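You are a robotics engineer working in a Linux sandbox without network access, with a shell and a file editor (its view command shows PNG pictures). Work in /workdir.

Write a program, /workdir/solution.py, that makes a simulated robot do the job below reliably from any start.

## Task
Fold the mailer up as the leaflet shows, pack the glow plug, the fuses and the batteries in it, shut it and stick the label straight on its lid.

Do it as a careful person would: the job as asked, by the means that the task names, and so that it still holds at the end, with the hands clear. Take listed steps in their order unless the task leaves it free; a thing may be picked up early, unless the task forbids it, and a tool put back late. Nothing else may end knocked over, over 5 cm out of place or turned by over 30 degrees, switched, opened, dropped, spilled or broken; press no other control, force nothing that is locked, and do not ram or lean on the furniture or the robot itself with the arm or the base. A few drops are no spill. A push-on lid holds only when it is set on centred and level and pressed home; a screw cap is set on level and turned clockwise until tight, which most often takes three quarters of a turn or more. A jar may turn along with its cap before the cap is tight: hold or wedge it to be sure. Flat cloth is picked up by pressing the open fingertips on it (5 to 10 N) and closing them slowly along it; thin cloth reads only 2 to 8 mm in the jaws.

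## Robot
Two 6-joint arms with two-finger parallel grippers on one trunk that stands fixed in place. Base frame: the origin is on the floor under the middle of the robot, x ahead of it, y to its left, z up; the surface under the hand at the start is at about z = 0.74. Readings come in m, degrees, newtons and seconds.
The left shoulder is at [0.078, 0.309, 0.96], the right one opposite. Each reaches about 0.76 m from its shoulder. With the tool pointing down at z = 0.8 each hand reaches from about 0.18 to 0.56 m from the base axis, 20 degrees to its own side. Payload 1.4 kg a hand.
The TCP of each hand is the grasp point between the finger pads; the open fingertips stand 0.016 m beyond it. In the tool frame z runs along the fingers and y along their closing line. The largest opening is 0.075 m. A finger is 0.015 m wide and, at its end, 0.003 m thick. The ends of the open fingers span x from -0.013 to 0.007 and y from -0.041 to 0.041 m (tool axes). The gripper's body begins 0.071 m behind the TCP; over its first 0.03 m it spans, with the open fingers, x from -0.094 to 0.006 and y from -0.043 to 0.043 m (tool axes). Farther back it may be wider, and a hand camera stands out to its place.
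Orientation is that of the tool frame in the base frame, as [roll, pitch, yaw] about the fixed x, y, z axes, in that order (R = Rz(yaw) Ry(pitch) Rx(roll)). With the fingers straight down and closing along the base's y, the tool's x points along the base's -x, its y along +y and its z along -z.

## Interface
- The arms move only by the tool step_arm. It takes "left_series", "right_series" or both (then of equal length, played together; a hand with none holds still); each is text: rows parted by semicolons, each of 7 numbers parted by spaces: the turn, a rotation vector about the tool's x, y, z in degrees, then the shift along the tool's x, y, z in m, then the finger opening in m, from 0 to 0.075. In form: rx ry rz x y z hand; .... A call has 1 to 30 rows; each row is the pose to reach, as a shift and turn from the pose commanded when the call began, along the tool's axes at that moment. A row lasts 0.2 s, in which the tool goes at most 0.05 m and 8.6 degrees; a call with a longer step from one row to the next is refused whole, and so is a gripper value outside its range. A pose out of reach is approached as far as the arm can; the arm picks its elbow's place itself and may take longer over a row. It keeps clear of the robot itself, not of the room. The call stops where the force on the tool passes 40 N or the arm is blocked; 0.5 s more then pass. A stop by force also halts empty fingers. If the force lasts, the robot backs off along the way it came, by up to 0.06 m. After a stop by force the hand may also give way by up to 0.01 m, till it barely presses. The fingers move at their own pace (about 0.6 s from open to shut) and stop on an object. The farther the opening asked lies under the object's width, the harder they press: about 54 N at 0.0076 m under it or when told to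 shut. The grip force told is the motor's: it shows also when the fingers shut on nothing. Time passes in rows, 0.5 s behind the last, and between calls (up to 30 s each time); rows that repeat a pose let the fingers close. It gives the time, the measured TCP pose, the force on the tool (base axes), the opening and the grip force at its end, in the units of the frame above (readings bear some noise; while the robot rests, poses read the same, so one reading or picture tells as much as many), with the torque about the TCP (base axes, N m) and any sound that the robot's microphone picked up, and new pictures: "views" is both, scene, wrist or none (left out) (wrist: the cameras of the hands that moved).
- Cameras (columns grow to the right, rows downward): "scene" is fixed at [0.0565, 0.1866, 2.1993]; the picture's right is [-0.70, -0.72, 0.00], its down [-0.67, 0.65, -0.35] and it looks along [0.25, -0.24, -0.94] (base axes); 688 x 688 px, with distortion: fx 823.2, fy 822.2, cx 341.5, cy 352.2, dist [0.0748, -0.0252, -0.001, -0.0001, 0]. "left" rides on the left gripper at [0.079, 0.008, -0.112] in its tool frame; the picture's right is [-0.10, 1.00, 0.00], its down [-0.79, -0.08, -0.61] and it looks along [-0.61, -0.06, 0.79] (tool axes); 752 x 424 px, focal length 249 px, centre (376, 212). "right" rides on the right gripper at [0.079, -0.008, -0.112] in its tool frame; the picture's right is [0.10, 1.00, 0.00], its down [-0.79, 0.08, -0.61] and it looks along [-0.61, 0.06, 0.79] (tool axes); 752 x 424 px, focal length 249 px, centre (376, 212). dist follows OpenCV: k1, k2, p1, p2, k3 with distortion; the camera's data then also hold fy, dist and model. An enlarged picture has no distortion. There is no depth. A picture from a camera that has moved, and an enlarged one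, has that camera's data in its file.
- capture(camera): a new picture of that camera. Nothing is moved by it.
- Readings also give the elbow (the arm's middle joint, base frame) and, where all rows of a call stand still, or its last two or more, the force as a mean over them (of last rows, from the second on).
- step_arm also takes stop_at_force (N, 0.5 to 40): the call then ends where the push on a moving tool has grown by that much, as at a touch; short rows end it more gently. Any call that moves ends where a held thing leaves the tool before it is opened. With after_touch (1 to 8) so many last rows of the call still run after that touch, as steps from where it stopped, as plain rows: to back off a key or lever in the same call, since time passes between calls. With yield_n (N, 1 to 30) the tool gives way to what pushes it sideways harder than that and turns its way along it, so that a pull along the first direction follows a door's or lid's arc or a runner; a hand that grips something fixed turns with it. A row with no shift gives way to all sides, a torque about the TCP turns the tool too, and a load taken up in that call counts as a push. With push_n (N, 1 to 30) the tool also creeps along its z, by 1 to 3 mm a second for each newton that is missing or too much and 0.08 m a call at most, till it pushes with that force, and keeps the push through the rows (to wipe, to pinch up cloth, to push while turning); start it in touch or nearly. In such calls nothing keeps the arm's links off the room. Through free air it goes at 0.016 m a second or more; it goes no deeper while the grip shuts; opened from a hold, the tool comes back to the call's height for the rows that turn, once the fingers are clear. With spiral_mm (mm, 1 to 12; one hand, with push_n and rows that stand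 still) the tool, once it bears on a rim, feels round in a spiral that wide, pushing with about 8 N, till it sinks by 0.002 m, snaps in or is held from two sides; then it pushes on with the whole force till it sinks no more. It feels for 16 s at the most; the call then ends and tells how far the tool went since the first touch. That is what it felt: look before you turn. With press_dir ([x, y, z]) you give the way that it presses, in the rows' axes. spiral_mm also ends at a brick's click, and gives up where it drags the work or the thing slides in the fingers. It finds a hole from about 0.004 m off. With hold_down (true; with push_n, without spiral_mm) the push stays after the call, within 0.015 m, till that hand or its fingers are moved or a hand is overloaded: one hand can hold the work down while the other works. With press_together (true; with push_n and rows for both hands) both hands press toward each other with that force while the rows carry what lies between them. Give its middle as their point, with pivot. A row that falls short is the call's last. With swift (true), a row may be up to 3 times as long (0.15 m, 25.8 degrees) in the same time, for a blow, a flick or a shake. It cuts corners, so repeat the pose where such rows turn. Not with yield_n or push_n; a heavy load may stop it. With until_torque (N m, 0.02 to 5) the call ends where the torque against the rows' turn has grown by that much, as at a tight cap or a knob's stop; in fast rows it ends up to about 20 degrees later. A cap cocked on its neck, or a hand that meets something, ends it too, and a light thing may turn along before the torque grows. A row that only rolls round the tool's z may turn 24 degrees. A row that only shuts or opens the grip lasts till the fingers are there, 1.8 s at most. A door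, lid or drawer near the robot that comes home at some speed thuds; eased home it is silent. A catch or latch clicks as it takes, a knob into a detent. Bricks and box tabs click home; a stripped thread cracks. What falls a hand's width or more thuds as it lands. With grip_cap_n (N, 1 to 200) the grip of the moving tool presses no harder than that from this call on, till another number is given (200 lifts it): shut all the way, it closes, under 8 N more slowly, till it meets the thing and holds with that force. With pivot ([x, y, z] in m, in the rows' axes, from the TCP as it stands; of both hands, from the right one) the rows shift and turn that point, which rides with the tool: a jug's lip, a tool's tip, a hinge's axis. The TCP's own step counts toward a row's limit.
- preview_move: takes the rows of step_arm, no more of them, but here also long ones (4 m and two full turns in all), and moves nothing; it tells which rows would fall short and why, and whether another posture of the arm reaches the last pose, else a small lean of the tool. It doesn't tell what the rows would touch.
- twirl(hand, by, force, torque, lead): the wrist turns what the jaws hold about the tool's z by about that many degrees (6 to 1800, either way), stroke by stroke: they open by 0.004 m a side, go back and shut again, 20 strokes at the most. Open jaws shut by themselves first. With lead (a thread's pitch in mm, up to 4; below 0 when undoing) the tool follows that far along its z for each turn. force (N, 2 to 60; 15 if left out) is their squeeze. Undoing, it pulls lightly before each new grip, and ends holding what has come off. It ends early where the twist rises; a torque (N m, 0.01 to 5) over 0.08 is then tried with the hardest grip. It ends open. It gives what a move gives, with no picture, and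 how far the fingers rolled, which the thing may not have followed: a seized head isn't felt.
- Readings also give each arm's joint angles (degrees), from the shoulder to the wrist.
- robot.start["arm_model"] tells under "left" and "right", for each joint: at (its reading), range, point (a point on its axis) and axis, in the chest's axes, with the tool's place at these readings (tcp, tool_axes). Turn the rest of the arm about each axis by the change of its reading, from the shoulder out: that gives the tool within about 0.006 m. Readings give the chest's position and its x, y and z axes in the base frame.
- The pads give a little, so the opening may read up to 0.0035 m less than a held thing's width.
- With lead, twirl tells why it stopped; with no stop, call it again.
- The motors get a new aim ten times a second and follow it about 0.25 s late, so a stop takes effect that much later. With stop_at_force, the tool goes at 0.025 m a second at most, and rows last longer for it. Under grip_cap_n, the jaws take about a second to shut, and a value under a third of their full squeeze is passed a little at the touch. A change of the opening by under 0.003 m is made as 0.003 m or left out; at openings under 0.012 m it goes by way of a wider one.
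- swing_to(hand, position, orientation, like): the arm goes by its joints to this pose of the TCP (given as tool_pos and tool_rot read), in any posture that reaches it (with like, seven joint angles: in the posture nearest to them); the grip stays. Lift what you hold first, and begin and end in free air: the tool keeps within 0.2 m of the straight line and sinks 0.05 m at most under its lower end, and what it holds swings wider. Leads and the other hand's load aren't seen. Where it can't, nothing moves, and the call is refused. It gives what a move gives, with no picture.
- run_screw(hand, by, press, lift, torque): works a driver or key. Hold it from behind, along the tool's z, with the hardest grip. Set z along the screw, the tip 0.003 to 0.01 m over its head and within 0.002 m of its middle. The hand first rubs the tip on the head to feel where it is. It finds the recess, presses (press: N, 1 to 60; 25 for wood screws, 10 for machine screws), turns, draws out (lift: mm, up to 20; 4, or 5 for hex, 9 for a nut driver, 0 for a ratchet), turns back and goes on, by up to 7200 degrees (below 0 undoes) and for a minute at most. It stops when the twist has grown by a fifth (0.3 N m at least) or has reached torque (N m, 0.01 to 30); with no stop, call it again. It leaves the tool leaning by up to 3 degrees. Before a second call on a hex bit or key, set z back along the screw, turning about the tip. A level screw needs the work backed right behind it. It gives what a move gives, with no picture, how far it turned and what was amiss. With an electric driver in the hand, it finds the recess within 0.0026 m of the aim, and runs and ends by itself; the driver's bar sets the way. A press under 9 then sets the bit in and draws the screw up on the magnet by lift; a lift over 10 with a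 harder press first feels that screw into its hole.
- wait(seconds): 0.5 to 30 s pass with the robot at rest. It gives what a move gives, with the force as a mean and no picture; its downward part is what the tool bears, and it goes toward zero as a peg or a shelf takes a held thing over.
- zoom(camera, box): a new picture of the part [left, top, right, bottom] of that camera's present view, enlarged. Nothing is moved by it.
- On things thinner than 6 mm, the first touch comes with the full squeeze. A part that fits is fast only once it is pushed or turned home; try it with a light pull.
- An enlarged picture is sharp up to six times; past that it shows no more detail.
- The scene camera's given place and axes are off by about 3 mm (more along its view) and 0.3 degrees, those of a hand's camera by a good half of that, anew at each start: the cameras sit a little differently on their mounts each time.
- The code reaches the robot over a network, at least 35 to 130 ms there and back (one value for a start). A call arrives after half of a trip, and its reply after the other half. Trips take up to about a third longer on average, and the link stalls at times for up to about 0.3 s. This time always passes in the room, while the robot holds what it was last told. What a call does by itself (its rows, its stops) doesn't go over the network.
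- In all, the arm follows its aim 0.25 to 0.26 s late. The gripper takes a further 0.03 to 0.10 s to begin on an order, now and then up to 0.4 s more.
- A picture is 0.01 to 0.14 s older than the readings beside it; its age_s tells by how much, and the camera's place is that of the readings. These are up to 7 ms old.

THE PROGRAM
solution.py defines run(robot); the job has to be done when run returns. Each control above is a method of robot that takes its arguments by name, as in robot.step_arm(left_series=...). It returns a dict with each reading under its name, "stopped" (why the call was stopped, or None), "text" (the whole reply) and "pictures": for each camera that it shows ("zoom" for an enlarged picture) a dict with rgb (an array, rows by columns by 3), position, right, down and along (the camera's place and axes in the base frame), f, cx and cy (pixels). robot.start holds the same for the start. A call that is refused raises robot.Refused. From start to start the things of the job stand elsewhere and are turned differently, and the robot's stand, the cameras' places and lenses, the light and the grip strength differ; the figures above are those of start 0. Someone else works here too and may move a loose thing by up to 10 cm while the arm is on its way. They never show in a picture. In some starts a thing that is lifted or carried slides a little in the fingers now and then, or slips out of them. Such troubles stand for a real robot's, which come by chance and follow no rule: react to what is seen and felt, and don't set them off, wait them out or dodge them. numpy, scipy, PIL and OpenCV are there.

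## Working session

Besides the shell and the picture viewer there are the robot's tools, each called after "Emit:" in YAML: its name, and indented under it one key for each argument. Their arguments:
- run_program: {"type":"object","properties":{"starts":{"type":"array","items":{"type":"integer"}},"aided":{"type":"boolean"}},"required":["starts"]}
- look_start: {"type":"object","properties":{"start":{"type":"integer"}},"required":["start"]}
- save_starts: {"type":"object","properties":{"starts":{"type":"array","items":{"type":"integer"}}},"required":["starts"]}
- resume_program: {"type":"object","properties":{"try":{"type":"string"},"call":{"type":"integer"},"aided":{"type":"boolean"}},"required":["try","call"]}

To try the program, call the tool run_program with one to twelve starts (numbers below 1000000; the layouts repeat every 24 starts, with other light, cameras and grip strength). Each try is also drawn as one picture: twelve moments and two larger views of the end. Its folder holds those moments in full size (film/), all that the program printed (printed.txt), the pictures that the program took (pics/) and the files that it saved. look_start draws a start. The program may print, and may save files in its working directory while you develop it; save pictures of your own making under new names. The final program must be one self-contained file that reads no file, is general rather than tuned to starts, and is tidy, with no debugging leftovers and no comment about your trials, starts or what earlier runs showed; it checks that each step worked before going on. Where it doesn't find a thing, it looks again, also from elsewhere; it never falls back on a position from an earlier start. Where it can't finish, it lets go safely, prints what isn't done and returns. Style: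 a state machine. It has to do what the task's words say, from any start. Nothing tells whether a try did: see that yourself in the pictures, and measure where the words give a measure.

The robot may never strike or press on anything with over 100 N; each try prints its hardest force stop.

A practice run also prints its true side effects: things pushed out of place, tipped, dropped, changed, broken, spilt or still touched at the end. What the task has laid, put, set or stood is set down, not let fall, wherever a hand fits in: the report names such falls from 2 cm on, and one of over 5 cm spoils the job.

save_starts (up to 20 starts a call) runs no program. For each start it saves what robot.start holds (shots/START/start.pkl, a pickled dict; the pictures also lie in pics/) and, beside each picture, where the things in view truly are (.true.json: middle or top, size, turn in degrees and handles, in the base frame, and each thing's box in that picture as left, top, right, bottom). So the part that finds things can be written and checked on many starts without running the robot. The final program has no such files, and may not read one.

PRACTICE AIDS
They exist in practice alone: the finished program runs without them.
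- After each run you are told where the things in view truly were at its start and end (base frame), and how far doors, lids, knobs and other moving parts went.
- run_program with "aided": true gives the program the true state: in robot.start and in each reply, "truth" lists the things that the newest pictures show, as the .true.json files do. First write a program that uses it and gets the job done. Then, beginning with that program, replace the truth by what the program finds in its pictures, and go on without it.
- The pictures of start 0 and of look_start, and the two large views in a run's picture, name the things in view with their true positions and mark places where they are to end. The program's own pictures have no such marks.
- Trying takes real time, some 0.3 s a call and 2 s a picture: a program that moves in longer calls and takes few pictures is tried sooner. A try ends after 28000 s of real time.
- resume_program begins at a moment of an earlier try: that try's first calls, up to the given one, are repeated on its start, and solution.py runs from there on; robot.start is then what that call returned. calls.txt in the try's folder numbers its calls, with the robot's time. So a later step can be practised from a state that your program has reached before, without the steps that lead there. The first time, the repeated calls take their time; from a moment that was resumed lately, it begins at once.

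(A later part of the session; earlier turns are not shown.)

```bash
cd /workdir; cat src/50_plan.py src/60_job.py
```

```text
# ---------------------------------------------------------------- room to work in

CLOSING_PLACE = flat_pose(424, -5, -90)
AMPLE, ENOUGH = 24, 11              # the margin that a move is planned with, and that it is still made with


def legs(*stops):
    """Poses, close together, that lead from each stop to the next."""
    poses = [stops[0]]
    for A, B in zip(stops, stops[1:]):
        distance, angle = gap(A, B)
        poses += [blend(A, B, t) for t in np.linspace(0, 1, int(np.ceil(max(distance / 22, angle / 6) - 0.05)) + 1)[1:]]
    return poses


def card_points(angles, poses):
    """Points on the edges of the mailer in each of these poses."""
    X = edge_places(angles, slice(None, None, 4), np.zeros(len(EDGE_PANEL[::4])))[0]
    return np.array([apply(M, X) for M in poses])


class Planner(Packer):
    """Finds the places at which the mailer can be worked on, and the ways to get it there and the cartons out of the way."""

    def __init__(self, robot):
        super().__init__(robot)
        self.side = 1           # where the lid lies while the front and the back wall are raised
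        self.sites = {}         # by the name of a move: the mailer's place for it, and the points that it sweeps

    def swept(self, M, keys, angles):
        return np.vstack([self.hand[sign].body(M @ T) for sign, T in keys] + [card_points(angles, [M])[0]])

    def margin(self, M, keys, angles=None):
        """How well hands reach these poses with the mailer at M, and keep off the shelf and the feeder."""
        margins = []
        for sign, T in keys:
            arm = self.hand[sign]
            q = arm.posture(M @ T)
            if q is None:
                return -100
            margins.append(3 * np.minimum(q - arm.low, arm.high - q).min())
        X = self.swept(M, keys, angles or self.angles)
        return min(*margins, shelf_distance(X), self.label.distance(X).min())

    def site(self, moves, places, start):
        """The place at which the most of these moves can be made in a row, and their number."""
        def merit(M):
            margins = []
            for move in moves:
                margins.append(self.margin(M, move.keys, move.bend.rest))
                if margins[-1] < AMPLE:
                    break
            good = [margin for margin in margins if margin >= AMPLE]
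            distance, angle = gap(start, M)
            return len(good), min(good + [45] if good else margins) - distance / 12 - angle

        (count, _), M = max(((merit(M), M) for M in places), key=lambda entry: entry[0])
        return M, max(count, 1)

    def plan(self):
        """Chooses the mailer's places for all moves up to the rolled sides."""
        M = self.mailer.M
        ahead = card_points(self.angles, [M])[..., 0]
        self.near, self.far = min(self.near, ahead.min() + 25), max(self.far, ahead.max() + 5)
        options = []
        for side in (1, -1):
            moves, angles = rehearse(self.angles, lambda angles: wall_move(angles, side))
            places = [flat_pose(405, y, 90 - 90 * side) for y in range(-80, 161, 20)]
            first, count = self.site(moves, places, M)
            options.append(((count, -gap(M, first)[1]), side, moves, places))
        _, self.side, moves, places = max(options, key=lambda option: option[0])
        stages = [(moves, places), (rehearse(angles, lambda angles: ear_move(angles) or side_move(angles))[0],
                                    [flat_pose(x, y, -90) for x in (400, 420) for y in range(40, 201, 20)])]
        for moves, places in stages:
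            while moves:
                goal, count = self.site(moves, places, M)
                way = card_points(moves[0].bend.rest, self.course(M, goal, moves[0].bend.rest)).reshape(-1, 3)
                for move in moves[:count]:
                    X = np.vstack([way, self.swept(goal, move.keys, move.bend.rest)])
                    self.sites[move.name], way = (goal, X[X[:, 2] < 50]), way[:0]
                LOG('site', goal[:2, 3], bearing(goal[:3, 0]), [move.name for move in moves[:count]])
                M, moves = goal, moves[count:]

    def course(self, M, goal, angles):
        """The mailer's poses on its way to a goal. Without a handle it slides or turns, and turns only where there is room."""
        if has_handle(angles):
            return legs(M, goal)
        start, end = M @ MIDDLE, goal @ MIDDLE
        if gap(M, goal)[1] < 4:
            return legs(M, shifted(M, (goal - M)[:3, 3]))
        pivots = [T[:3, 3] for T in (start, end) if 380 < T[0, 3] < 475 and -60 < T[1, 3] < 170]
        options = []
        for pivot in pivots + [(x, y, 0) for x in (390, 415, 440, 465) for y in range(-40, 161, 25)]:
            poses = [T @ inv(MIDDLE) for T in legs(start, pose(pivot, start[:3, :3]), pose(pivot, end[:3, :3]), end)]
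            X = card_points(angles, poses)
            lack = (np.maximum(0, 28 - self.label.distance(X).min(1)) + np.maximum(0, X[..., 0].max(1) - self.far)
                    + np.maximum(0, 160 - X[..., 0].min(1)))
            slides = sum(np.linalg.norm(T[:3, 3] - pivot) > 1 for T in (start, end))
            options.append((len(poses) + 12 * slides + lack.sum() / 2, poses))
        return min(options, key=lambda option: option[0])[1]

    def in_the_way(self, X):
        return [carton for carton in self.cartons if not carton.packed and carton.T is not None and carton.distance(X).min() < 24]

    def way_out(self, carton, zone, later):
        """What it costs to drag a carton out of a zone, and better out of a later one too; and the fingers' poses for it."""
        card = card_points(self.angles, [self.mailer.M])[0]
        others = np.vstack([other.rim() for other in self.cartons if other is not carton and other.T is not None] + [UP * 1000])
        least = [min(limit, carton.distance(X).min() - 1) for X, limit in ((card, 6), (others, 12))]
        options = []
        for x in range(int(np.clip(carton.T[0, 3], 310, 365)), 580, 22):
            for y in range(170, 525, 22):
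                way = legs(carton.T, pose([x, y, carton.height], carton.T[:3, :3]))
                near = [np.array([carton.distance(X, T).min() for T in way]) for X in (card, others)]
                if len(way) > 1 and near[0].min() >= max(least[0], 0.5):
                    lacks = [(38 - carton.distance(X, way[-1]).min()) * weight for X, weight in ((zone, 30), (later, 5), (others, 10))]
                    options.append((22 * len(way) + np.maximum(lacks, 0).sum() + 300 * (near[1].min() < least[1]), way))
        for cost, way in sorted(options, key=lambda option: option[0])[:40]:
            if self.carton_grasp(carton, way[-1]) is not None:
                poses = self.dragging(carton, way)
                if poses:
                    return cost, poses
        return np.inf, None

    def label_plan(self):
        """The way of holding the label, and the mailer's place, that leave the most room for peeling and laying it."""
        M, options = self.mailer.M, []
        places = [M] + [pose([425, y, 0], M[:3, :3]) for y in (0, -45, -90, -130)]
        for style in [(camera, lean, tilt) for tilt in (45, 33) for camera in (180, 0) for lean in (0, 20, -20, 40)]:
            poses = [self.label.T @ T for T in peeling(style)]
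            postures = [self.right.posture(T) for T in poses]
            if any(q is None for q in postures):
                continue
            reach = min(3 * np.minimum(postures - self.right.low, self.right.high - postures).min(),
                        shelf_distance(np.vstack([self.right.body(T) for T in poses])))
            keys = [(1, T) for T in laying(style)[::3] + [shifted(laying(style)[0], UP * 45), BESIDE_LABEL]]
            keys += [(-1, T) for T in (on_label(10, 40), on_label(10, -38), shifted(on_label(10, 40), UP * 60))]
            hands = apart(self.left.body(M @ on_label(8, 34)), self.right.body(M @ laying(style)[-1]))
            for place in places:
                merit = min(reach, self.margin(place, keys), hands - 25, 30) - gap(M, place)[0] / 25 - abs(style[1]) / 10 - (45 - style[2]) / 3
                options.append((merit, style, place))
        if not options:
            raise Trouble('the label is out of reach')
        LOG('label plan', max(options, key=lambda option: option[0])[:2])
        return max(options, key=lambda option: option[0])[1:]


# ---------------------------------------------------------------- the job

class GiveUp(Exception):
    """A step has failed too often."""


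class Job(Planner):
    """The state machine. Each state does one thing and names the next state; take_stock goes by what has been seen."""

    def __init__(self, robot):
        super().__init__(robot)
        self.attempts = Counter()
        self.wanted = None          # the course on which the mailer is to be moved
        self.corrections = 0        # how many short moves of the mailer have been made in a row
        self.blocking = None        # the cartons to be moved, and the zone that they are to leave
        self.tabs = Counter()       # by a side's sign: how many of its two tabs have clicked home
        self.inspected = False
        self.style = None           # how the label is held
        self.label_state = 'on the feeder'

    def run(self):
        state = 'survey'
        try:
            while state != 'done':
                state = self.step(state)
        except GiveUp as reason:
            print('Stopped:', reason)
            self.leave()
        for _, work in self.undone():
            print('Not done:', work)

    def step(self, state):
        try:
            return getattr(self, state)()
        except (Trouble, self.rig.robot.Refused) as trouble:
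            LOG('TROUBLE', state, trouble)
            self.attempt('trouble in ' + state, 8, str(trouble))
            return 'recover'

    def attempt(self, name, limit, reason='it does not succeed'):
        """Counts an attempt at something, and tells how many went before."""
        self.attempts[name] += 1
        if self.attempts[name] > limit:
            raise GiveUp('%s: %s' % (name, reason))
        return self.attempts[name] - 1

    def undone(self):
        """The states whose work is not done, in their order, each with its work."""
        angles, shut = self.angles, self.angles['lid'] > 80
        steps = [('raise_walls', 'raising the front and the back wall', wall_move(angles, self.side)),
                 ('fold_ears', 'folding the ears in', ear_move(angles)),
                 ('seat_tabs', 'pressing the tabs home', self.unseated()),
                 ('roll_sides', 'rolling the side walls in', side_move(angles)),
                 ('pack', 'packing the goods', not all(carton.packed for carton in self.cartons)),
                 ('fold_wings', 'folding the wings of the lid', not shut and wing_move(angles)),
                 ('fold_flap', 'folding the tuck flap', not shut and angles['flap'] < 42),
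                 ('shut_lid', 'shutting the lid', not shut),
                 ('peel_label', 'peeling the label off', self.label_state == 'on the feeder'),
                 ('lay_label', 'laying the label on the lid', self.label_state in ('on the feeder', 'in the hand')),
                 ('smooth_label', 'sticking the label down straight', self.label_state != 'stuck')]
        return [(state, work) for state, work, pending in steps if pending]

    def unseated(self):
        return [sign for sign in SIDES if rolled(self.angles, sign) and self.tabs[sign] < 2]

    def take_stock(self):
        return (self.undone() + [('finish', '')])[0][0]

    # -------- getting ready

    def survey(self):
        pictures = {name: Picture(data, name) for name, data in self.rig.robot.start['pictures'].items()}
        self.mailer.place(450, 0, 0)
        self.mailer.place(*self.mailer.search(pictures['scene'], (450, 0, 0), 200, 180), 6, 3)
        self.mailer.observe(pictures['scene'])
        self.mailer.observe(pictures['left'], pictures['right'])
        for thing in self.things:
            self.spot(thing, pictures['scene'])
        for arm in self.hand.values():
            self.rig.swing_to(arm, pose([330, 250 * arm.side, 170], attitude(150 * arm.side)))
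        self.look()
        return 'lay_plan'

    def lay_plan(self):
        missing = [thing for thing in self.things if thing.T is None]
        if missing:
            self.find(*missing)
            self.park(self.left, self.right)
        self.plan()
        return 'take_stock'

    def head_for(self, goal, X=None):
        """The state that brings the mailer nearer to a goal, or clears the way there and the points X of cartons."""
        self.wanted = self.course(self.mailer.M, goal, self.angles)
        zone = card_points(self.angles, self.wanted).reshape(-1, 3)
        return self.clear(zone if X is None else np.vstack([zone, X])) or 'move_mailer'

    def clear(self, zone):
        """The state that clears a zone of cartons, or None if there are none in it."""
        self.blocking = self.in_the_way(zone), zone
        return 'move_carton' if self.blocking[0] else None

    def move_carton(self):
        self.attempt('moving the cartons', 24)
        cartons, zone = self.blocking
        later = np.vstack([zone] + [X for name, (_, X) in self.sites.items() if name not in self.attempts and not self.inspected])
        ways = [(*self.way_out(carton, zone, later), carton) for carton in cartons]
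        _, poses, carton = min(ways, key=lambda way: way[0])
        if poses is None:
            raise Trouble('the %s cannot be moved' % carton.name)
        LOG('drag', carton.name, poses[0][:2, 3], poses[-1][:2, 3], [round(way[0]) for way in ways if way[1]])
        if self.right.true_pose()[1, 3] > -150:
            self.park(self.right)
        self.drag(carton, poses)
        return 'take_stock'

    def move_mailer(self):
        self.attempt('moving the mailer', 20)
        LOG('move', self.wanted[0][:2, 3], bearing(self.wanted[0][:3, 0]), '->', self.wanted[-1][:2, 3], bearing(self.wanted[-1][:3, 0]))
        course = self.wanted
        self.corrections = self.corrections + 1 if len(course) < 4 else 0
        turns = [gap(A, B)[1] > 0.1 and not has_handle(self.angles) for A, B in zip(course, course[1:])]
        leg = course[:(turns + [not turns[0]]).index(not turns[0]) + 1]
        (self.swivel if turns[0] else self.slide)(leg)
        return 'take_stock'

    def lies_at(self, goal, distance, angle):
        """Whether the mailer lies within these bounds of a goal. They widen with each small correction that falls short."""
        return (gap(self.mailer.M, goal) < np.array([distance, angle]) * (1 + self.corrections / 4)).all()

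    def make_room(self, move):
        """The state that makes room for a move, or None if it can be made where the mailer lies."""
        M, goal = self.mailer.M, self.sites[move.name][0]
        if self.lies_at(goal, 12, 5) or self.lies_at(goal, np.inf, 13) and self.margin(M, move.keys) > ENOUGH:
            return self.clear(self.swept(M, move.keys, self.angles))
        return self.head_for(goal, self.swept(goal, move.keys, self.angles))

    def make_ready_to_close(self):
        """The state that brings the mailer to where it is packed and shut, or None if it is there."""
        return None if self.lies_at(CLOSING_PLACE, 20, 7) else self.head_for(CLOSING_PLACE)

    # -------- folding

    def make(self, move):
        if state := self.make_room(move):
            return state
        self.attempt(move.name, 5)
        if isinstance(move.bend, Roll):
            self.count_tabs(move.sign, self.roll(move))
        else:
            self.fold(move)
        return 'take_stock'

    def raise_walls(self):
        return self.make(wall_move(self.angles, self.side))

    def fold_ears(self):
        return self.make(ear_move(self.angles))

    def roll_sides(self):
        return self.make(side_move(self.angles))

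    def seat_tabs(self):
        sign = self.unseated()[0]
        before, clicks = self.attempt('the tabs on the ' + SIDES[sign], 8), self.rig.clicks
        self.seat(self.hand[sign], sign, (0, -26, 22)[before % 3])
        self.count_tabs(sign, self.rig.clicks - clicks + 2 * (before % 3 == 2))
        return 'take_stock'

    def count_tabs(self, sign, clicks):
        """Two tabs in their slots lock a side, and two locked sides the walls between them."""
        self.tabs[sign] += clicks
        if self.tabs[sign] >= 2 and rolled(self.angles, sign):
            self.mailer.know(double_wall(sign), 0)
        if min(self.tabs[1], self.tabs[-1]) >= 2 and not side_move(self.angles):
            self.mailer.know(dict.fromkeys(WALLS, 90), 0)

    # -------- packing

    def pack(self):
        if self.load:
            return 'set_carton_in'
        if state := self.make_ready_to_close():
            return state
        loose = [carton for carton in self.cartons if not carton.packed]
        if not self.inspected or any(carton.T is None for carton in loose):
            self.park(self.left)
            self.go((self.right, self.at(shifted(on_wall(1), [60, -10, 90]))))
            self.find(*loose)
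            self.inspected = True
        next_ones = loose[:1] if loose[0].in_front else loose
        for carton in next_ones:
            G = self.carton_grasp(carton, carton.T)
            if G is not None:
                self.attempt('picking up the ' + carton.name, 8)
                self.pick(carton, G)
                return 'pack'
        self.blocking = next_ones, card_points(self.angles, [self.mailer.M])[0]
        return 'move_carton'

    def set_carton_in(self):
        self.set_in()
        return 'check_packing'

    def check_packing(self):
        T = self.inspect()
        alone = not any(carton.packed for carton in self.cartons[1:])
        if T is not None and self.cartons[0].packed and alone and T[1, 3] > -24 and self.attempt('making room inside', 9) < 3:
            self.nudge(T)
            return 'check_packing'
        for carton in self.cartons:
            carton.T = None if carton.packed else carton.T
        return 'take_stock'

    # -------- shutting and labelling

    def fold_wings(self):
        if state := self.make_ready_to_close():
            return state
        move = wing_move(self.angles)
        self.attempt(move.name, 4)
        self.fold(move)
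        return 'take_stock'

    def fold_flap(self):
        if state := self.make_ready_to_close():
            return state
        self.attempt('folding the flap', 4)
        self.crease_flap(self.right, self.left, 1)
        return 'take_stock'

    def shut_lid(self):
        self.attempt('shutting the lid', 4)
        self.tuck(self.right, 1)
        return 'take_stock'

    def peel_label(self):
        self.style, place = self.label_plan()
        if not self.lies_at(place, 20, 5):
            return self.head_for(place)
        self.attempt('peeling the label', 6)
        self.park(self.left)
        if self.peel(self.style):
            self.label_state = 'in the hand'
        return 'take_stock'

    def lay_label(self):
        self.attempt('laying the label', 3)
        self.lay(self.style)
        self.label_state = 'on the lid'
        return 'take_stock'

    def smooth_label(self):
        self.attempt('smoothing the label', 2, 'it is not seen to lie straight on the lid')
        self.smooth()
        T = self.label_on_lid()
        if T is not None and abs(wrap(bearing(T[:3, 0]), 180)) < 10:
            self.label_state = 'stuck'
        return 'take_stock'

    def finish(self):
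        self.park(self.left, self.right)
        self.look()
        return 'take_stock' if self.undone() else 'done'

    # -------- when something has gone wrong

    def let_go(self, arm):
        """A hand that carries nothing eases off, opens if it grips the card, and backs away."""
        path = Path(arm).to(arm.true_pose(), rows=2)
        if arm.width > 1:
            path.grip(max(arm.opening, arm.width + 14)).dwell(3)
        self.rig.play(path.by(UP * 25 - path.pose[:3, 2] * 35 if path.pose[2, 3] < 150 else -path.pose[:3, 2] * 35))
        self.rig.play(self.up(arm, 110))

    def recover(self):
        """Gets the hands clear and looks at everything afresh."""
        if self.load and self.left.width < 5:
            self.load, self.left.shape = None, HAND_POINTS
        busy = [self.left] * bool(self.load) + [self.right] * (self.label_state == 'in the hand')
        for arm in self.hand.values():
            if arm not in busy:
                self.let_go(arm)
        self.park(self.left, self.right)
        self.mailer.expect({name: self.angles[name] for name in WALLS + ('lid', 'flap') if self.angles[name] > 8}, UNSURE)
        self.mailer.disturb(10, 4)
        self.look()
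        if not self.sites:
            return 'lay_plan'
        if self.load:
            return 'take_stock'
        if self.inspected and not all(carton.packed for carton in self.cartons):
            self.inspected = False
            return 'check_packing'
        self.find(*[carton for carton in self.cartons if not carton.packed])
        return 'take_stock'

    def leave(self):
        """Sets down what is held, and takes the hands away."""
        try:
            if self.load:
                self.go((self.left, shifted(self.load[1], UP * 30)))
                self.unload(self.load[1])
            for arm in self.hand.values():
                self.let_go(arm)
            self.park(self.left, self.right)
        except (Trouble, self.rig.robot.Refused) as trouble:
            print('The hands are not clear:', trouble)


def run(robot):
    Job(robot).run()
```

```bash
cd /workdir; cat src/45_goods.py src/35_things.py
```

```text
# ---------------------------------------------------------------- handling the cartons and the label

GENTLE = 12     # the grip on a carton
OVERVIEW = pose([0, -25, 95], attitude(180, (180, 12), (-90, 16)))
VIEWPOINTS = [(330, 330, 180), (450, 220, 170), (430, 430, 200), (330, 120, 160), (300, 440, 130)]


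def peeling(style):
    """The poses, in the label's frame, from which a hand looks at it twice, in which it takes it, and that peel it off."""
    camera, lean, tilt = style
    G = pose([0, -29, 0], attitude(camera, (0, lean), (-90, tilt)))
    looks = [shifted(G, UP * up - G[:3, 2] * back) for back, up in ((60, 25), (35, 5))]
    return looks + [shifted(G, v) for v in ([0, 0, 0], [0, 0, 15], [0, -8, 35], [0, -33, 60], [0, -53, 90])]


def laying(style):
    """The poses that lay the label on the lid, far end first."""
    return [pose([10, 44 - 71 * cos(slope), LID + 1 + 71 * sin(slope)], attitude(style[0], (0, style[1]), (-90, tilt)))
            for slope, tilt in ((49, 45), (35, 48), (20, 50), (4, 52))]


def on_label(x, y):
    return standing(attitude(180, (180, 50)), x, y, LID)


BESIDE_LABEL = standing(leaning(25, 30, 1), 70, 0, LID)


class Packer(Worker):
    """Handles the cartons, with the left hand, and the label, with the right one. Their poses are in the base frame."""

    def __init__(self, robot):
        super().__init__(robot)
        self.load = None        # the carton in the left hand, and the pose in which it was taken

    def spot(self, thing, picture):
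        """Notes where a picture just taken shows a thing, and tells whether it does."""
        C = self.mailer.camera(picture)
        T = thing.sight(picture, C)
        LOG('  spot', thing.name, picture.camera, None if T is None else (T[:3, 3], round(bearing(T[:3, 0]))))
        if T is None or not (180 < T[0, 3] < 850 and abs(T[1, 3]) < 680) or picture.camera != 'scene' and gap(C, T)[0] > 600:
            return False
        thing.T = T @ flat_pose(0, 0, 180) if thing is not self.label and thing.T is not None and T[:3, 0] @ thing.T[:3, 0] < 0 else T
        return True

    def find(self, *things):
        """Seeks things from one viewpoint after another."""
        missing = list(things)
        for viewpoint in [None] + VIEWPOINTS:
            arms = [arm for arm in self.hand.values() if any((thing is self.label) == (arm is self.right) for thing in missing)]
            for arm in arms if viewpoint else []:
                x, y, camera = viewpoint
                self.go((arm, pose([x, y * arm.side, 230], attitude(camera * arm.side, (180, 30)))), height=120)
            for camera in ['scene'] + [arm.name for arm in arms]:
                picture = self.rig.picture(camera)
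                missing = [thing for thing in missing if not self.spot(thing, picture)]
                if not missing:
                    return
        raise Trouble('the %s cannot be found' % missing[0].name)

    def close_in(self, arm, thing, T, opening, height=100):
        """Takes a hand to a pose near a thing and looks at it from there. Tells whether it lies where it was thought to."""
        before = thing.T
        self.rig.play(self.route(arm, T, height).grip(opening).dwell(3))
        if not self.spot(thing, self.rig.picture(arm.name)):
            self.rig.play(self.up(arm, height))
            self.find(thing)
            return False
        return gap(before, thing.T)[0] < 35 and gap(before, thing.T)[1] < 15

    def dragging(self, carton, way):
        """The poses in which shut fingers can drag a carton along a way, or None."""
        arm = self.left
        home = bearing(arm.points[0] - way[0][:3, 3])
        for lean in (15, 0, 30, 42, 54):
            for camera in (0, 50, -50, 95, -95):
                R = attitude(home + camera, (home, lean))
                poses = [standing(R, *T[:2, 3], carton.size[2]) for T in way]
                keys = [raised(poses[0], 80), *poses[::3], poses[-1], raised(poses[-1], 80)]
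                if all(arm.posture(T) is not None for T in keys) and self.clearance(arm, keys, UPPER_POINTS, carton) > 14:
                    return poses
        return None

    def drag(self, carton, poses):
        """Slides a carton over the table with a fingertip that passes these poses."""
        arm, before = self.left, carton.T
        if not self.close_in(arm, carton, raised(poses[0], 75), 0):
            return
        poses = [shifted(T, (carton.T - before)[:3, 3] * [1, 1, 0]) for T in poses]
        self.land(arm, poses[0], 10)
        start = arm.true_pose()
        self.haul(arm, poses, 10, 5)
        carton.T = shifted(carton.T, (arm.true_pose() - start)[:3, 3] * [1, 1, 0])
        LOG('dragged', carton.T[:3, 3], arm.true_pose()[2, 3])
        self.lift_off(arm)
        if not self.spot(carton, self.rig.picture(arm.name)):
            self.find(carton)

    def carton_grasp(self, carton, T):
        """The best grasp, in its own frame, on a carton that has this pose; or None if there is none."""
        arm, found = self.left, []
        fingers = np.vstack([finger_points(carton.size[1] + 22)[::3], HAND_POINTS])
        for lean in carton.leans:
            for camera in (0, 180):
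                G = standing(attitude(camera, (camera, lean)), 0, 0, 4 - carton.height)
                poses = [shifted(T @ G, UP * z) for z in (0, 40, 90)]
                if all(arm.posture(step) is not None for step in poses):
                    found.append((min(self.clearance(arm, poses, fingers, carton), 14), -len(found), G))
        return max(found)[2] if found and max(found)[0] > 6 else None

    def pick(self, carton, G):
        arm, width = self.left, carton.size[1]
        if not self.close_in(arm, carton, shifted(carton.T @ G, UP * 70), width + 24):
            return
        T = carton.T @ G
        for z in (22, 0):
            self.rig.play(Path(arm).to(shifted(T, UP * z), rows=3))
            self.rig.settle(arm, shifted(T, UP * z), 2)
        self.rig.play(Path(arm).grip(0).dwell(6), grip_cap_n=GENTLE)
        LOG('gripped', carton.name, arm.width, apply(inv(carton.T), arm.true_pose()[:3, 3]))
        if abs(arm.width - width + 1) > 5:
            raise Trouble('the %s was missed' % carton.name)
        arm.shape = np.vstack([HAND_POINTS, apply(inv(G), carton.corners)])
        self.load, carton.T = (carton, T), None

    def unload(self, T):
        """Lowers the carton in the hand the last of the way to a pose, and opens the fingers."""
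        arm, (carton, _) = self.left, self.load
        self.rig.play(Path(arm).to(T, step=8).by(NO_FORCE, force=-UP * 1.5).dwell(), loaded=True)
        REP('set', arm)
        self.rig.play(Path(arm).to(arm.true_pose()).grip(carton.size[1] + 7).dwell(2))
        self.load, arm.shape = None, HAND_POINTS

    def set_in(self):
        """Sets the carton in the hand down at its place in the mailer."""
        arm, (carton, _) = self.left, self.load
        upper = np.vstack([finger_points(carton.size[1] + 6)[400:], UPPER_POINTS])

        def over(T, z):
            return shifted(T, [0, -max(0, z - 26) / 3, z])

        berths = [shifted(T, UP * (CARD + 1 - (arm.shape @ T[2, :3]).min())) for T in carton.berths()]
        T = max(berths, key=lambda T: min(7, self.clearance(arm, [self.at(over(T, z)) for z in range(0, 81, 10)], upper)))
        self.approach(90, (arm, over(T, 80)), loaded=True)
        for z in (62, 26):
            self.rig.play(Path(arm).to(self.at(over(T, z)), step=12), loaded=True)
            self.rig.settle(arm, self.at(over(T, z)), 2.5, 2)
        self.unload(self.at(T))
        self.rig.play(Path(arm).to(self.at(over(T, 26)), step=13).to(self.at(over(T, 85))))

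    def inspect(self):
        """Looks into the mailer, notes which cartons are in it, and tells the pose of the front one if it shows well."""
        self.approach(0, (self.left, OVERVIEW))
        picture = self.rig.picture('left')
        C = inv(self.mailer.M) @ self.mailer.camera(picture)
        for carton in self.cartons:
            carton.packed = carton.shows_inside(picture, C)
        T = self.cartons[0].sight(picture, pose(-UP * CARD) @ C)
        LOG('inside', [carton.packed for carton in self.cartons], None if T is None else (T[:3, 3], bearing(T[:3, 0])))
        return T

    def nudge(self, T):
        """Pushes the carton that has this pose in the mailer towards the front wall."""
        arm, x, y = self.left, np.clip(T[0, 3], -15, 15), min(T[1, 3] + 21, 22)
        behind = standing(attitude(180, (180, 12), (-90, np.interp(y, [0, 18], [20, 28]))), x, y, CARD + 4)
        pushed = standing(attitude(180, (180, 12), (-90, 13)), x, -15, CARD + 4)
        self.rig.play(Path(arm).to(self.at(shifted(behind, [0, -14, 70]))).to(self.at(shifted(behind, UP * 28)), step=14))
        self.rig.settle(arm, self.at(shifted(behind, UP * 28)), 2)
        self.rig.play(Path(arm).to(self.at(behind), step=8).dwell().to(self.at(pushed), step=6))
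        self.rig.settle(arm, self.at(pushed), 3, 2)
        REP('pushed', arm)
        self.rig.play(Path(arm).by(self.way([0, 7, 0])).by(UP * 25).to(self.at(OVERVIEW)))

    def peel(self, style):
        """Takes the label by its free end and peels it off the feeder. Tells whether it is in the fingers."""
        arm, label, poses = self.right, self.label, peeling(style)
        if not self.close_in(arm, label, label.T @ poses[0], 44, 150):
            return False
        self.rig.play(Path(arm).to(label.T @ poses[1], rows=3))
        self.spot(label, self.rig.picture(arm.name))
        G = label.T @ poses[2]
        astride = shifted(G, -5 * G[:3, 1] * np.sign(G[2, 1]))
        self.rig.play(Path(arm).to(astride, step=12))
        self.rig.settle(arm, astride, 2)
        self.rig.play(Path(arm).to(G).grip(0).dwell(3), grip_cap_n=200)
        path = Path(arm)
        for T in poses[3:]:
            path.to(label.T @ T, step=8)
        self.rig.play(path)
        LOG('peeled', arm.width)
        picture = self.rig.picture(arm.name)
        return label.sight(picture, self.mailer.camera(picture)) is None

    def lay(self, style):
        """Lays the label in the fingers on the lid, and lets it go while the other hand holds it down."""
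        arm, holder, poses = self.right, self.left, laying(style)
        self.rig.play(self.up(arm, 160))
        self.approach(0, (arm, shifted(poses[0], UP * 45)), (holder, shifted(on_label(-100, 45), UP * 60)))
        self.rig.play(Path(arm).to(self.at(shifted(poses[0], UP * 8)), rows=3))
        self.rig.settle(arm, self.at(shifted(poses[0], UP * 8)))
        for T in poses:
            self.rig.play(Path(arm).to(self.at(T), step=6))
        REP('laid', arm)
        self.rig.play(Path(holder).to(self.at(shifted(on_label(8, 34), UP * 25))))
        self.hold(holder, on_label(8, 34), 6)
        across = arm.true_pose()[:3, 1]
        path = Path(arm).grip(16).by(8 * across * np.sign(across[2]), rows=2).dwell(2)
        self.rig.play(path.by(self.way([0, -30, 0]), step=6).by(self.way([30, -20, 40])))

    def smooth(self):
        """Strokes the label down from end to end, while the other hand holds the mailer."""
        arm, holder = self.left, self.right
        self.rig.play(self.up(arm, 85))
        self.approach(85, (arm, on_label(10, 38)), (holder, BESIDE_LABEL))
        self.hold(holder, BESIDE_LABEL, 16)
        self.hold(arm, on_label(10, 40), 7)
        self.rig.play(Path(arm).to(self.at(on_label(10, -38)), self.way([0, -6, -6]), step=10))
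        REP('wiped', arm)
        self.withdraw(120, arm, holder)

    def label_on_lid(self):
        """The label's pose in the mailer's frame as the cameras show it on the lid, or None."""
        for camera in HANDS + ('scene',):
            picture = self.rig.picture(camera)
            T = Label(LID, on_feeder=False).sight(picture, inv(self.mailer.M) @ self.mailer.camera(picture))
            LOG('  on lid', camera, None if T is None else (T[:3, 3], bearing(T[:3, 0])))
            if T is not None and np.linalg.norm(T[:2, 3]) < 90:
                return T
        return None


# ---------------------------------------------------------------- the cartons and the label

class Thing:
    """A block of known size and colour that lies level. T is the pose of its middle, or None while it is not found."""

    def __init__(self, name, size, height, tint=None):
        self.name, self.size, self.height, self.tint = name, np.array(size, float), height, tint
        self.corners = np.array([(x, y, z) for x in (-1, 1) for y in (-1, 1) for z in (-1, 1)]) * self.size / 2
        self.T = None

    def mask(self, picture):
        """The pixels that have its colour, and the white print among them."""
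        table = (picture.light > 4.2) & (picture.warmth < picture.card_warmth)
        tint = picture.log[..., ::2] - picture.log[..., 1:2]
        tint = tint - np.median(tint[table], 0)
        share = tint @ unit(self.tint)
        share = share * (share > 0.9 * np.linalg.norm(tint, axis=2)) / np.linalg.norm(self.tint)
        core = cv2.morphologyEx((share > 0.45).astype(np.uint8), cv2.MORPH_OPEN, np.ones((2, 2), np.uint8))
        near = cv2.dilate(core, cv2.getStructuringElement(cv2.MORPH_ELLIPSE, (23, 23))) > 0
        bright = picture.light > np.median(picture.light[table]) + 0.28
        return (core > 0) | near & (bright | (share > 0.3) & (picture.light > np.median(picture.light[table]) - 0.1))

    def plausible(self, picture, C, T):
        return True

    def distance(self, X, T=None):
        """How far points lie from it, or would if it had this pose."""
        return np.linalg.norm(np.maximum(abs(apply(inv(self.T if T is None else T), X)) - self.size / 2, 0), axis=-1)

    def outline(self, picture, C, T):
        U = picture.pixels(apply(T, self.corners), C)
        return U[cv2.convexHull(U.astype(np.float32), returnPoints=False).ravel()]

    def blobs(self, picture, C):
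        """For each patch of about the right size: its place, its rim and the pixels to a millimetre there."""
        mask = cv2.morphologyEx(self.mask(picture).astype(np.uint8), cv2.MORPH_CLOSE, np.ones((7, 7), np.uint8))
        for rim in cv2.findContours(mask, cv2.RETR_EXTERNAL, cv2.CHAIN_APPROX_NONE)[0]:
            ray = C[:3, :3] @ np.r_[(rim[:, 0].mean(0) - picture.centre) / picture.focal, 1]
            depth = (self.height - C[2, 3]) / min(ray[2], -1e-3)
            if len(rim) > 20 and 0 < depth < 2500:
                T = pose(C[:3, 3] + depth * ray)
                if 0.3 < cv2.contourArea(rim) / cv2.contourArea(self.outline(picture, C, T).astype(np.float32)) < 2.5:
                    yield T[:3, 3], rim[:, 0].astype(float), picture.focal[0] / depth

    def sight(self, picture, C):
        """Its pose in a picture taken from the camera pose C, or None."""
        found = []
        for place, rim, scale in self.blobs(picture, C):
            tolerance = 1 + scale

            def placed(x):
                return pose(place + x[:3], turn(UP * x[3]))

            def misses(x):
                return (outside(self.outline(picture, C, placed(x)), rim) + 0.5) / tolerance

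            for yaw in range(0, 360, 60):
                x = np.array([0, 0, 0, yaw], float)
                for width in (8, 8, 4, 4, 2, 2, 1, 1, 1):
                    J, r = slope(misses, x), misses(x)
                    weighted = J.T / (1 + (r / width) ** 2) ** 2
                    x -= np.linalg.solve(weighted @ J + np.diag([0.01, 0.01, 0.3, 0.01]), weighted @ r + [0, 0, 0.3 * x[2], 0])
                T = placed(x)
                outline = self.outline(picture, C, T)
                marks = np.vstack([np.linspace(a, b, 2 + int(np.linalg.norm(b - a)))
                                   for a, b in zip(outline, np.roll(outline, -1, 0))])
                share = (cKDTree(rim).query(marks)[0] < tolerance + 0.5).mean()
                if share > 0.7 and abs(x[2]) < 0.06 * abs(C[2, 3] - self.height) + 5 and self.plausible(picture, C, T):
                    found.append((share, T))
        self.share = max([f[0] for f in found], default=0)
        return max(found, key=lambda entry: entry[0])[1] if found else None


class Label(Thing):
    """The label. On its feeder, its y points from its free end into the feeder."""

    def __init__(self, height=75, on_feeder=True):
        super().__init__('label', (62, 84, 0.2), height)
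        self.on_feeder = on_feeder

    def distance(self, X, T=None):
        """How far points lie from the feeder, with the label on it."""
        return np.linalg.norm(np.maximum(abs(apply(inv(self.T), X) - [0, 30, -37]) - [61, 72, 38], 0), axis=-1)

    def mask(self, picture):
        return picture.light > np.percentile(picture.light, 99.8) - 0.3

    def plausible(self, picture, C, T):
        """The dark feeder lies round its far end, and the lighter table beyond its free end."""
        if not self.on_feeder:
            return True
        spots = np.array([(x, y, 0) for x in (-42, -20, 0, 20, 42) for y in (10, 30, 55, 80) if y > 50 or abs(x) > 40])
        far, near = (picture.sample(picture.light, picture.pixels(apply(T, spots * way), C)) for way in (1, -1))
        dark, warmth = np.percentile(far, 75), picture.sample(picture.warmth, picture.pixels(apply(T, spots), C))
        return np.median(warmth) < picture.card_warmth and dark < np.percentile(picture.light, 99.8) - 0.9 and dark < np.percentile(near, 75) - 0.2


class Carton(Thing):
    """One of the goods. It is set down at x in the mailer: along the front wall, or behind that and across."""

    def __init__(self, name, size, tint, x, in_front):
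        super().__init__(name, size, size[2] / 2, tint)
        self.x, self.in_front, self.packed = x, in_front, False
        self.leans = (12, 25, 0) if in_front else (40, 30, 22)

    def rim(self):
        """Points round it, where it lies."""
        corners = apply(self.T, self.corners[[0, 2, 6, 4, 0]] * [1, 1, 0])
        return np.vstack([np.linspace(a, b, 8) for a, b in zip(corners, corners[1:])])

    def shows_inside(self, picture, C):
        """Tells whether a camera above the mailer, with this pose in the mailer's frame, sees it between the walls."""
        solid = cv2.morphologyEx(self.mask(picture).astype(np.uint8), cv2.MORPH_OPEN, np.ones((7, 7), np.uint8))
        rays = np.c_[(np.argwhere(solid)[:, ::-1] - picture.centre) / picture.focal, np.ones(solid.sum())] @ C[:3, :3].T
        depth = (2 * self.height - C[2, 3]) / np.minimum(rays[:, 2], -1e-3)
        inside = outside(OUTLINE['base'], C[:3, 3] + depth[:, None] * rays) < -4
        return ((depth[inside] / picture.focal[0]) ** 2).sum() > 0.2 * self.size[0] * self.size[1]

    def berths(self):
        """The hand's poses in which it can be set down, leaning away from the lid."""
        if self.in_front:
            return [pose([self.x, y, 0], attitude(180, (180, 12), (-90, roll))) for y, roll in ((-5, 13), (1, 18), (7, 23))]
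        return [pose([self.x, y, 0], attitude(-90, (-90, lean))) for y, lean in ((16, 41), (12, 40), (8, 38))]


def goods():
    return [Carton('glow plug', (100, 22, 19), (-0.72, -0.47), 0, True),
            Carton('fuses', (60, 40, 16), (1.08, -0.04), -28, False),
            Carton('batteries', (50, 36, 16), (-0.5, 0.58), 29, False)]
```

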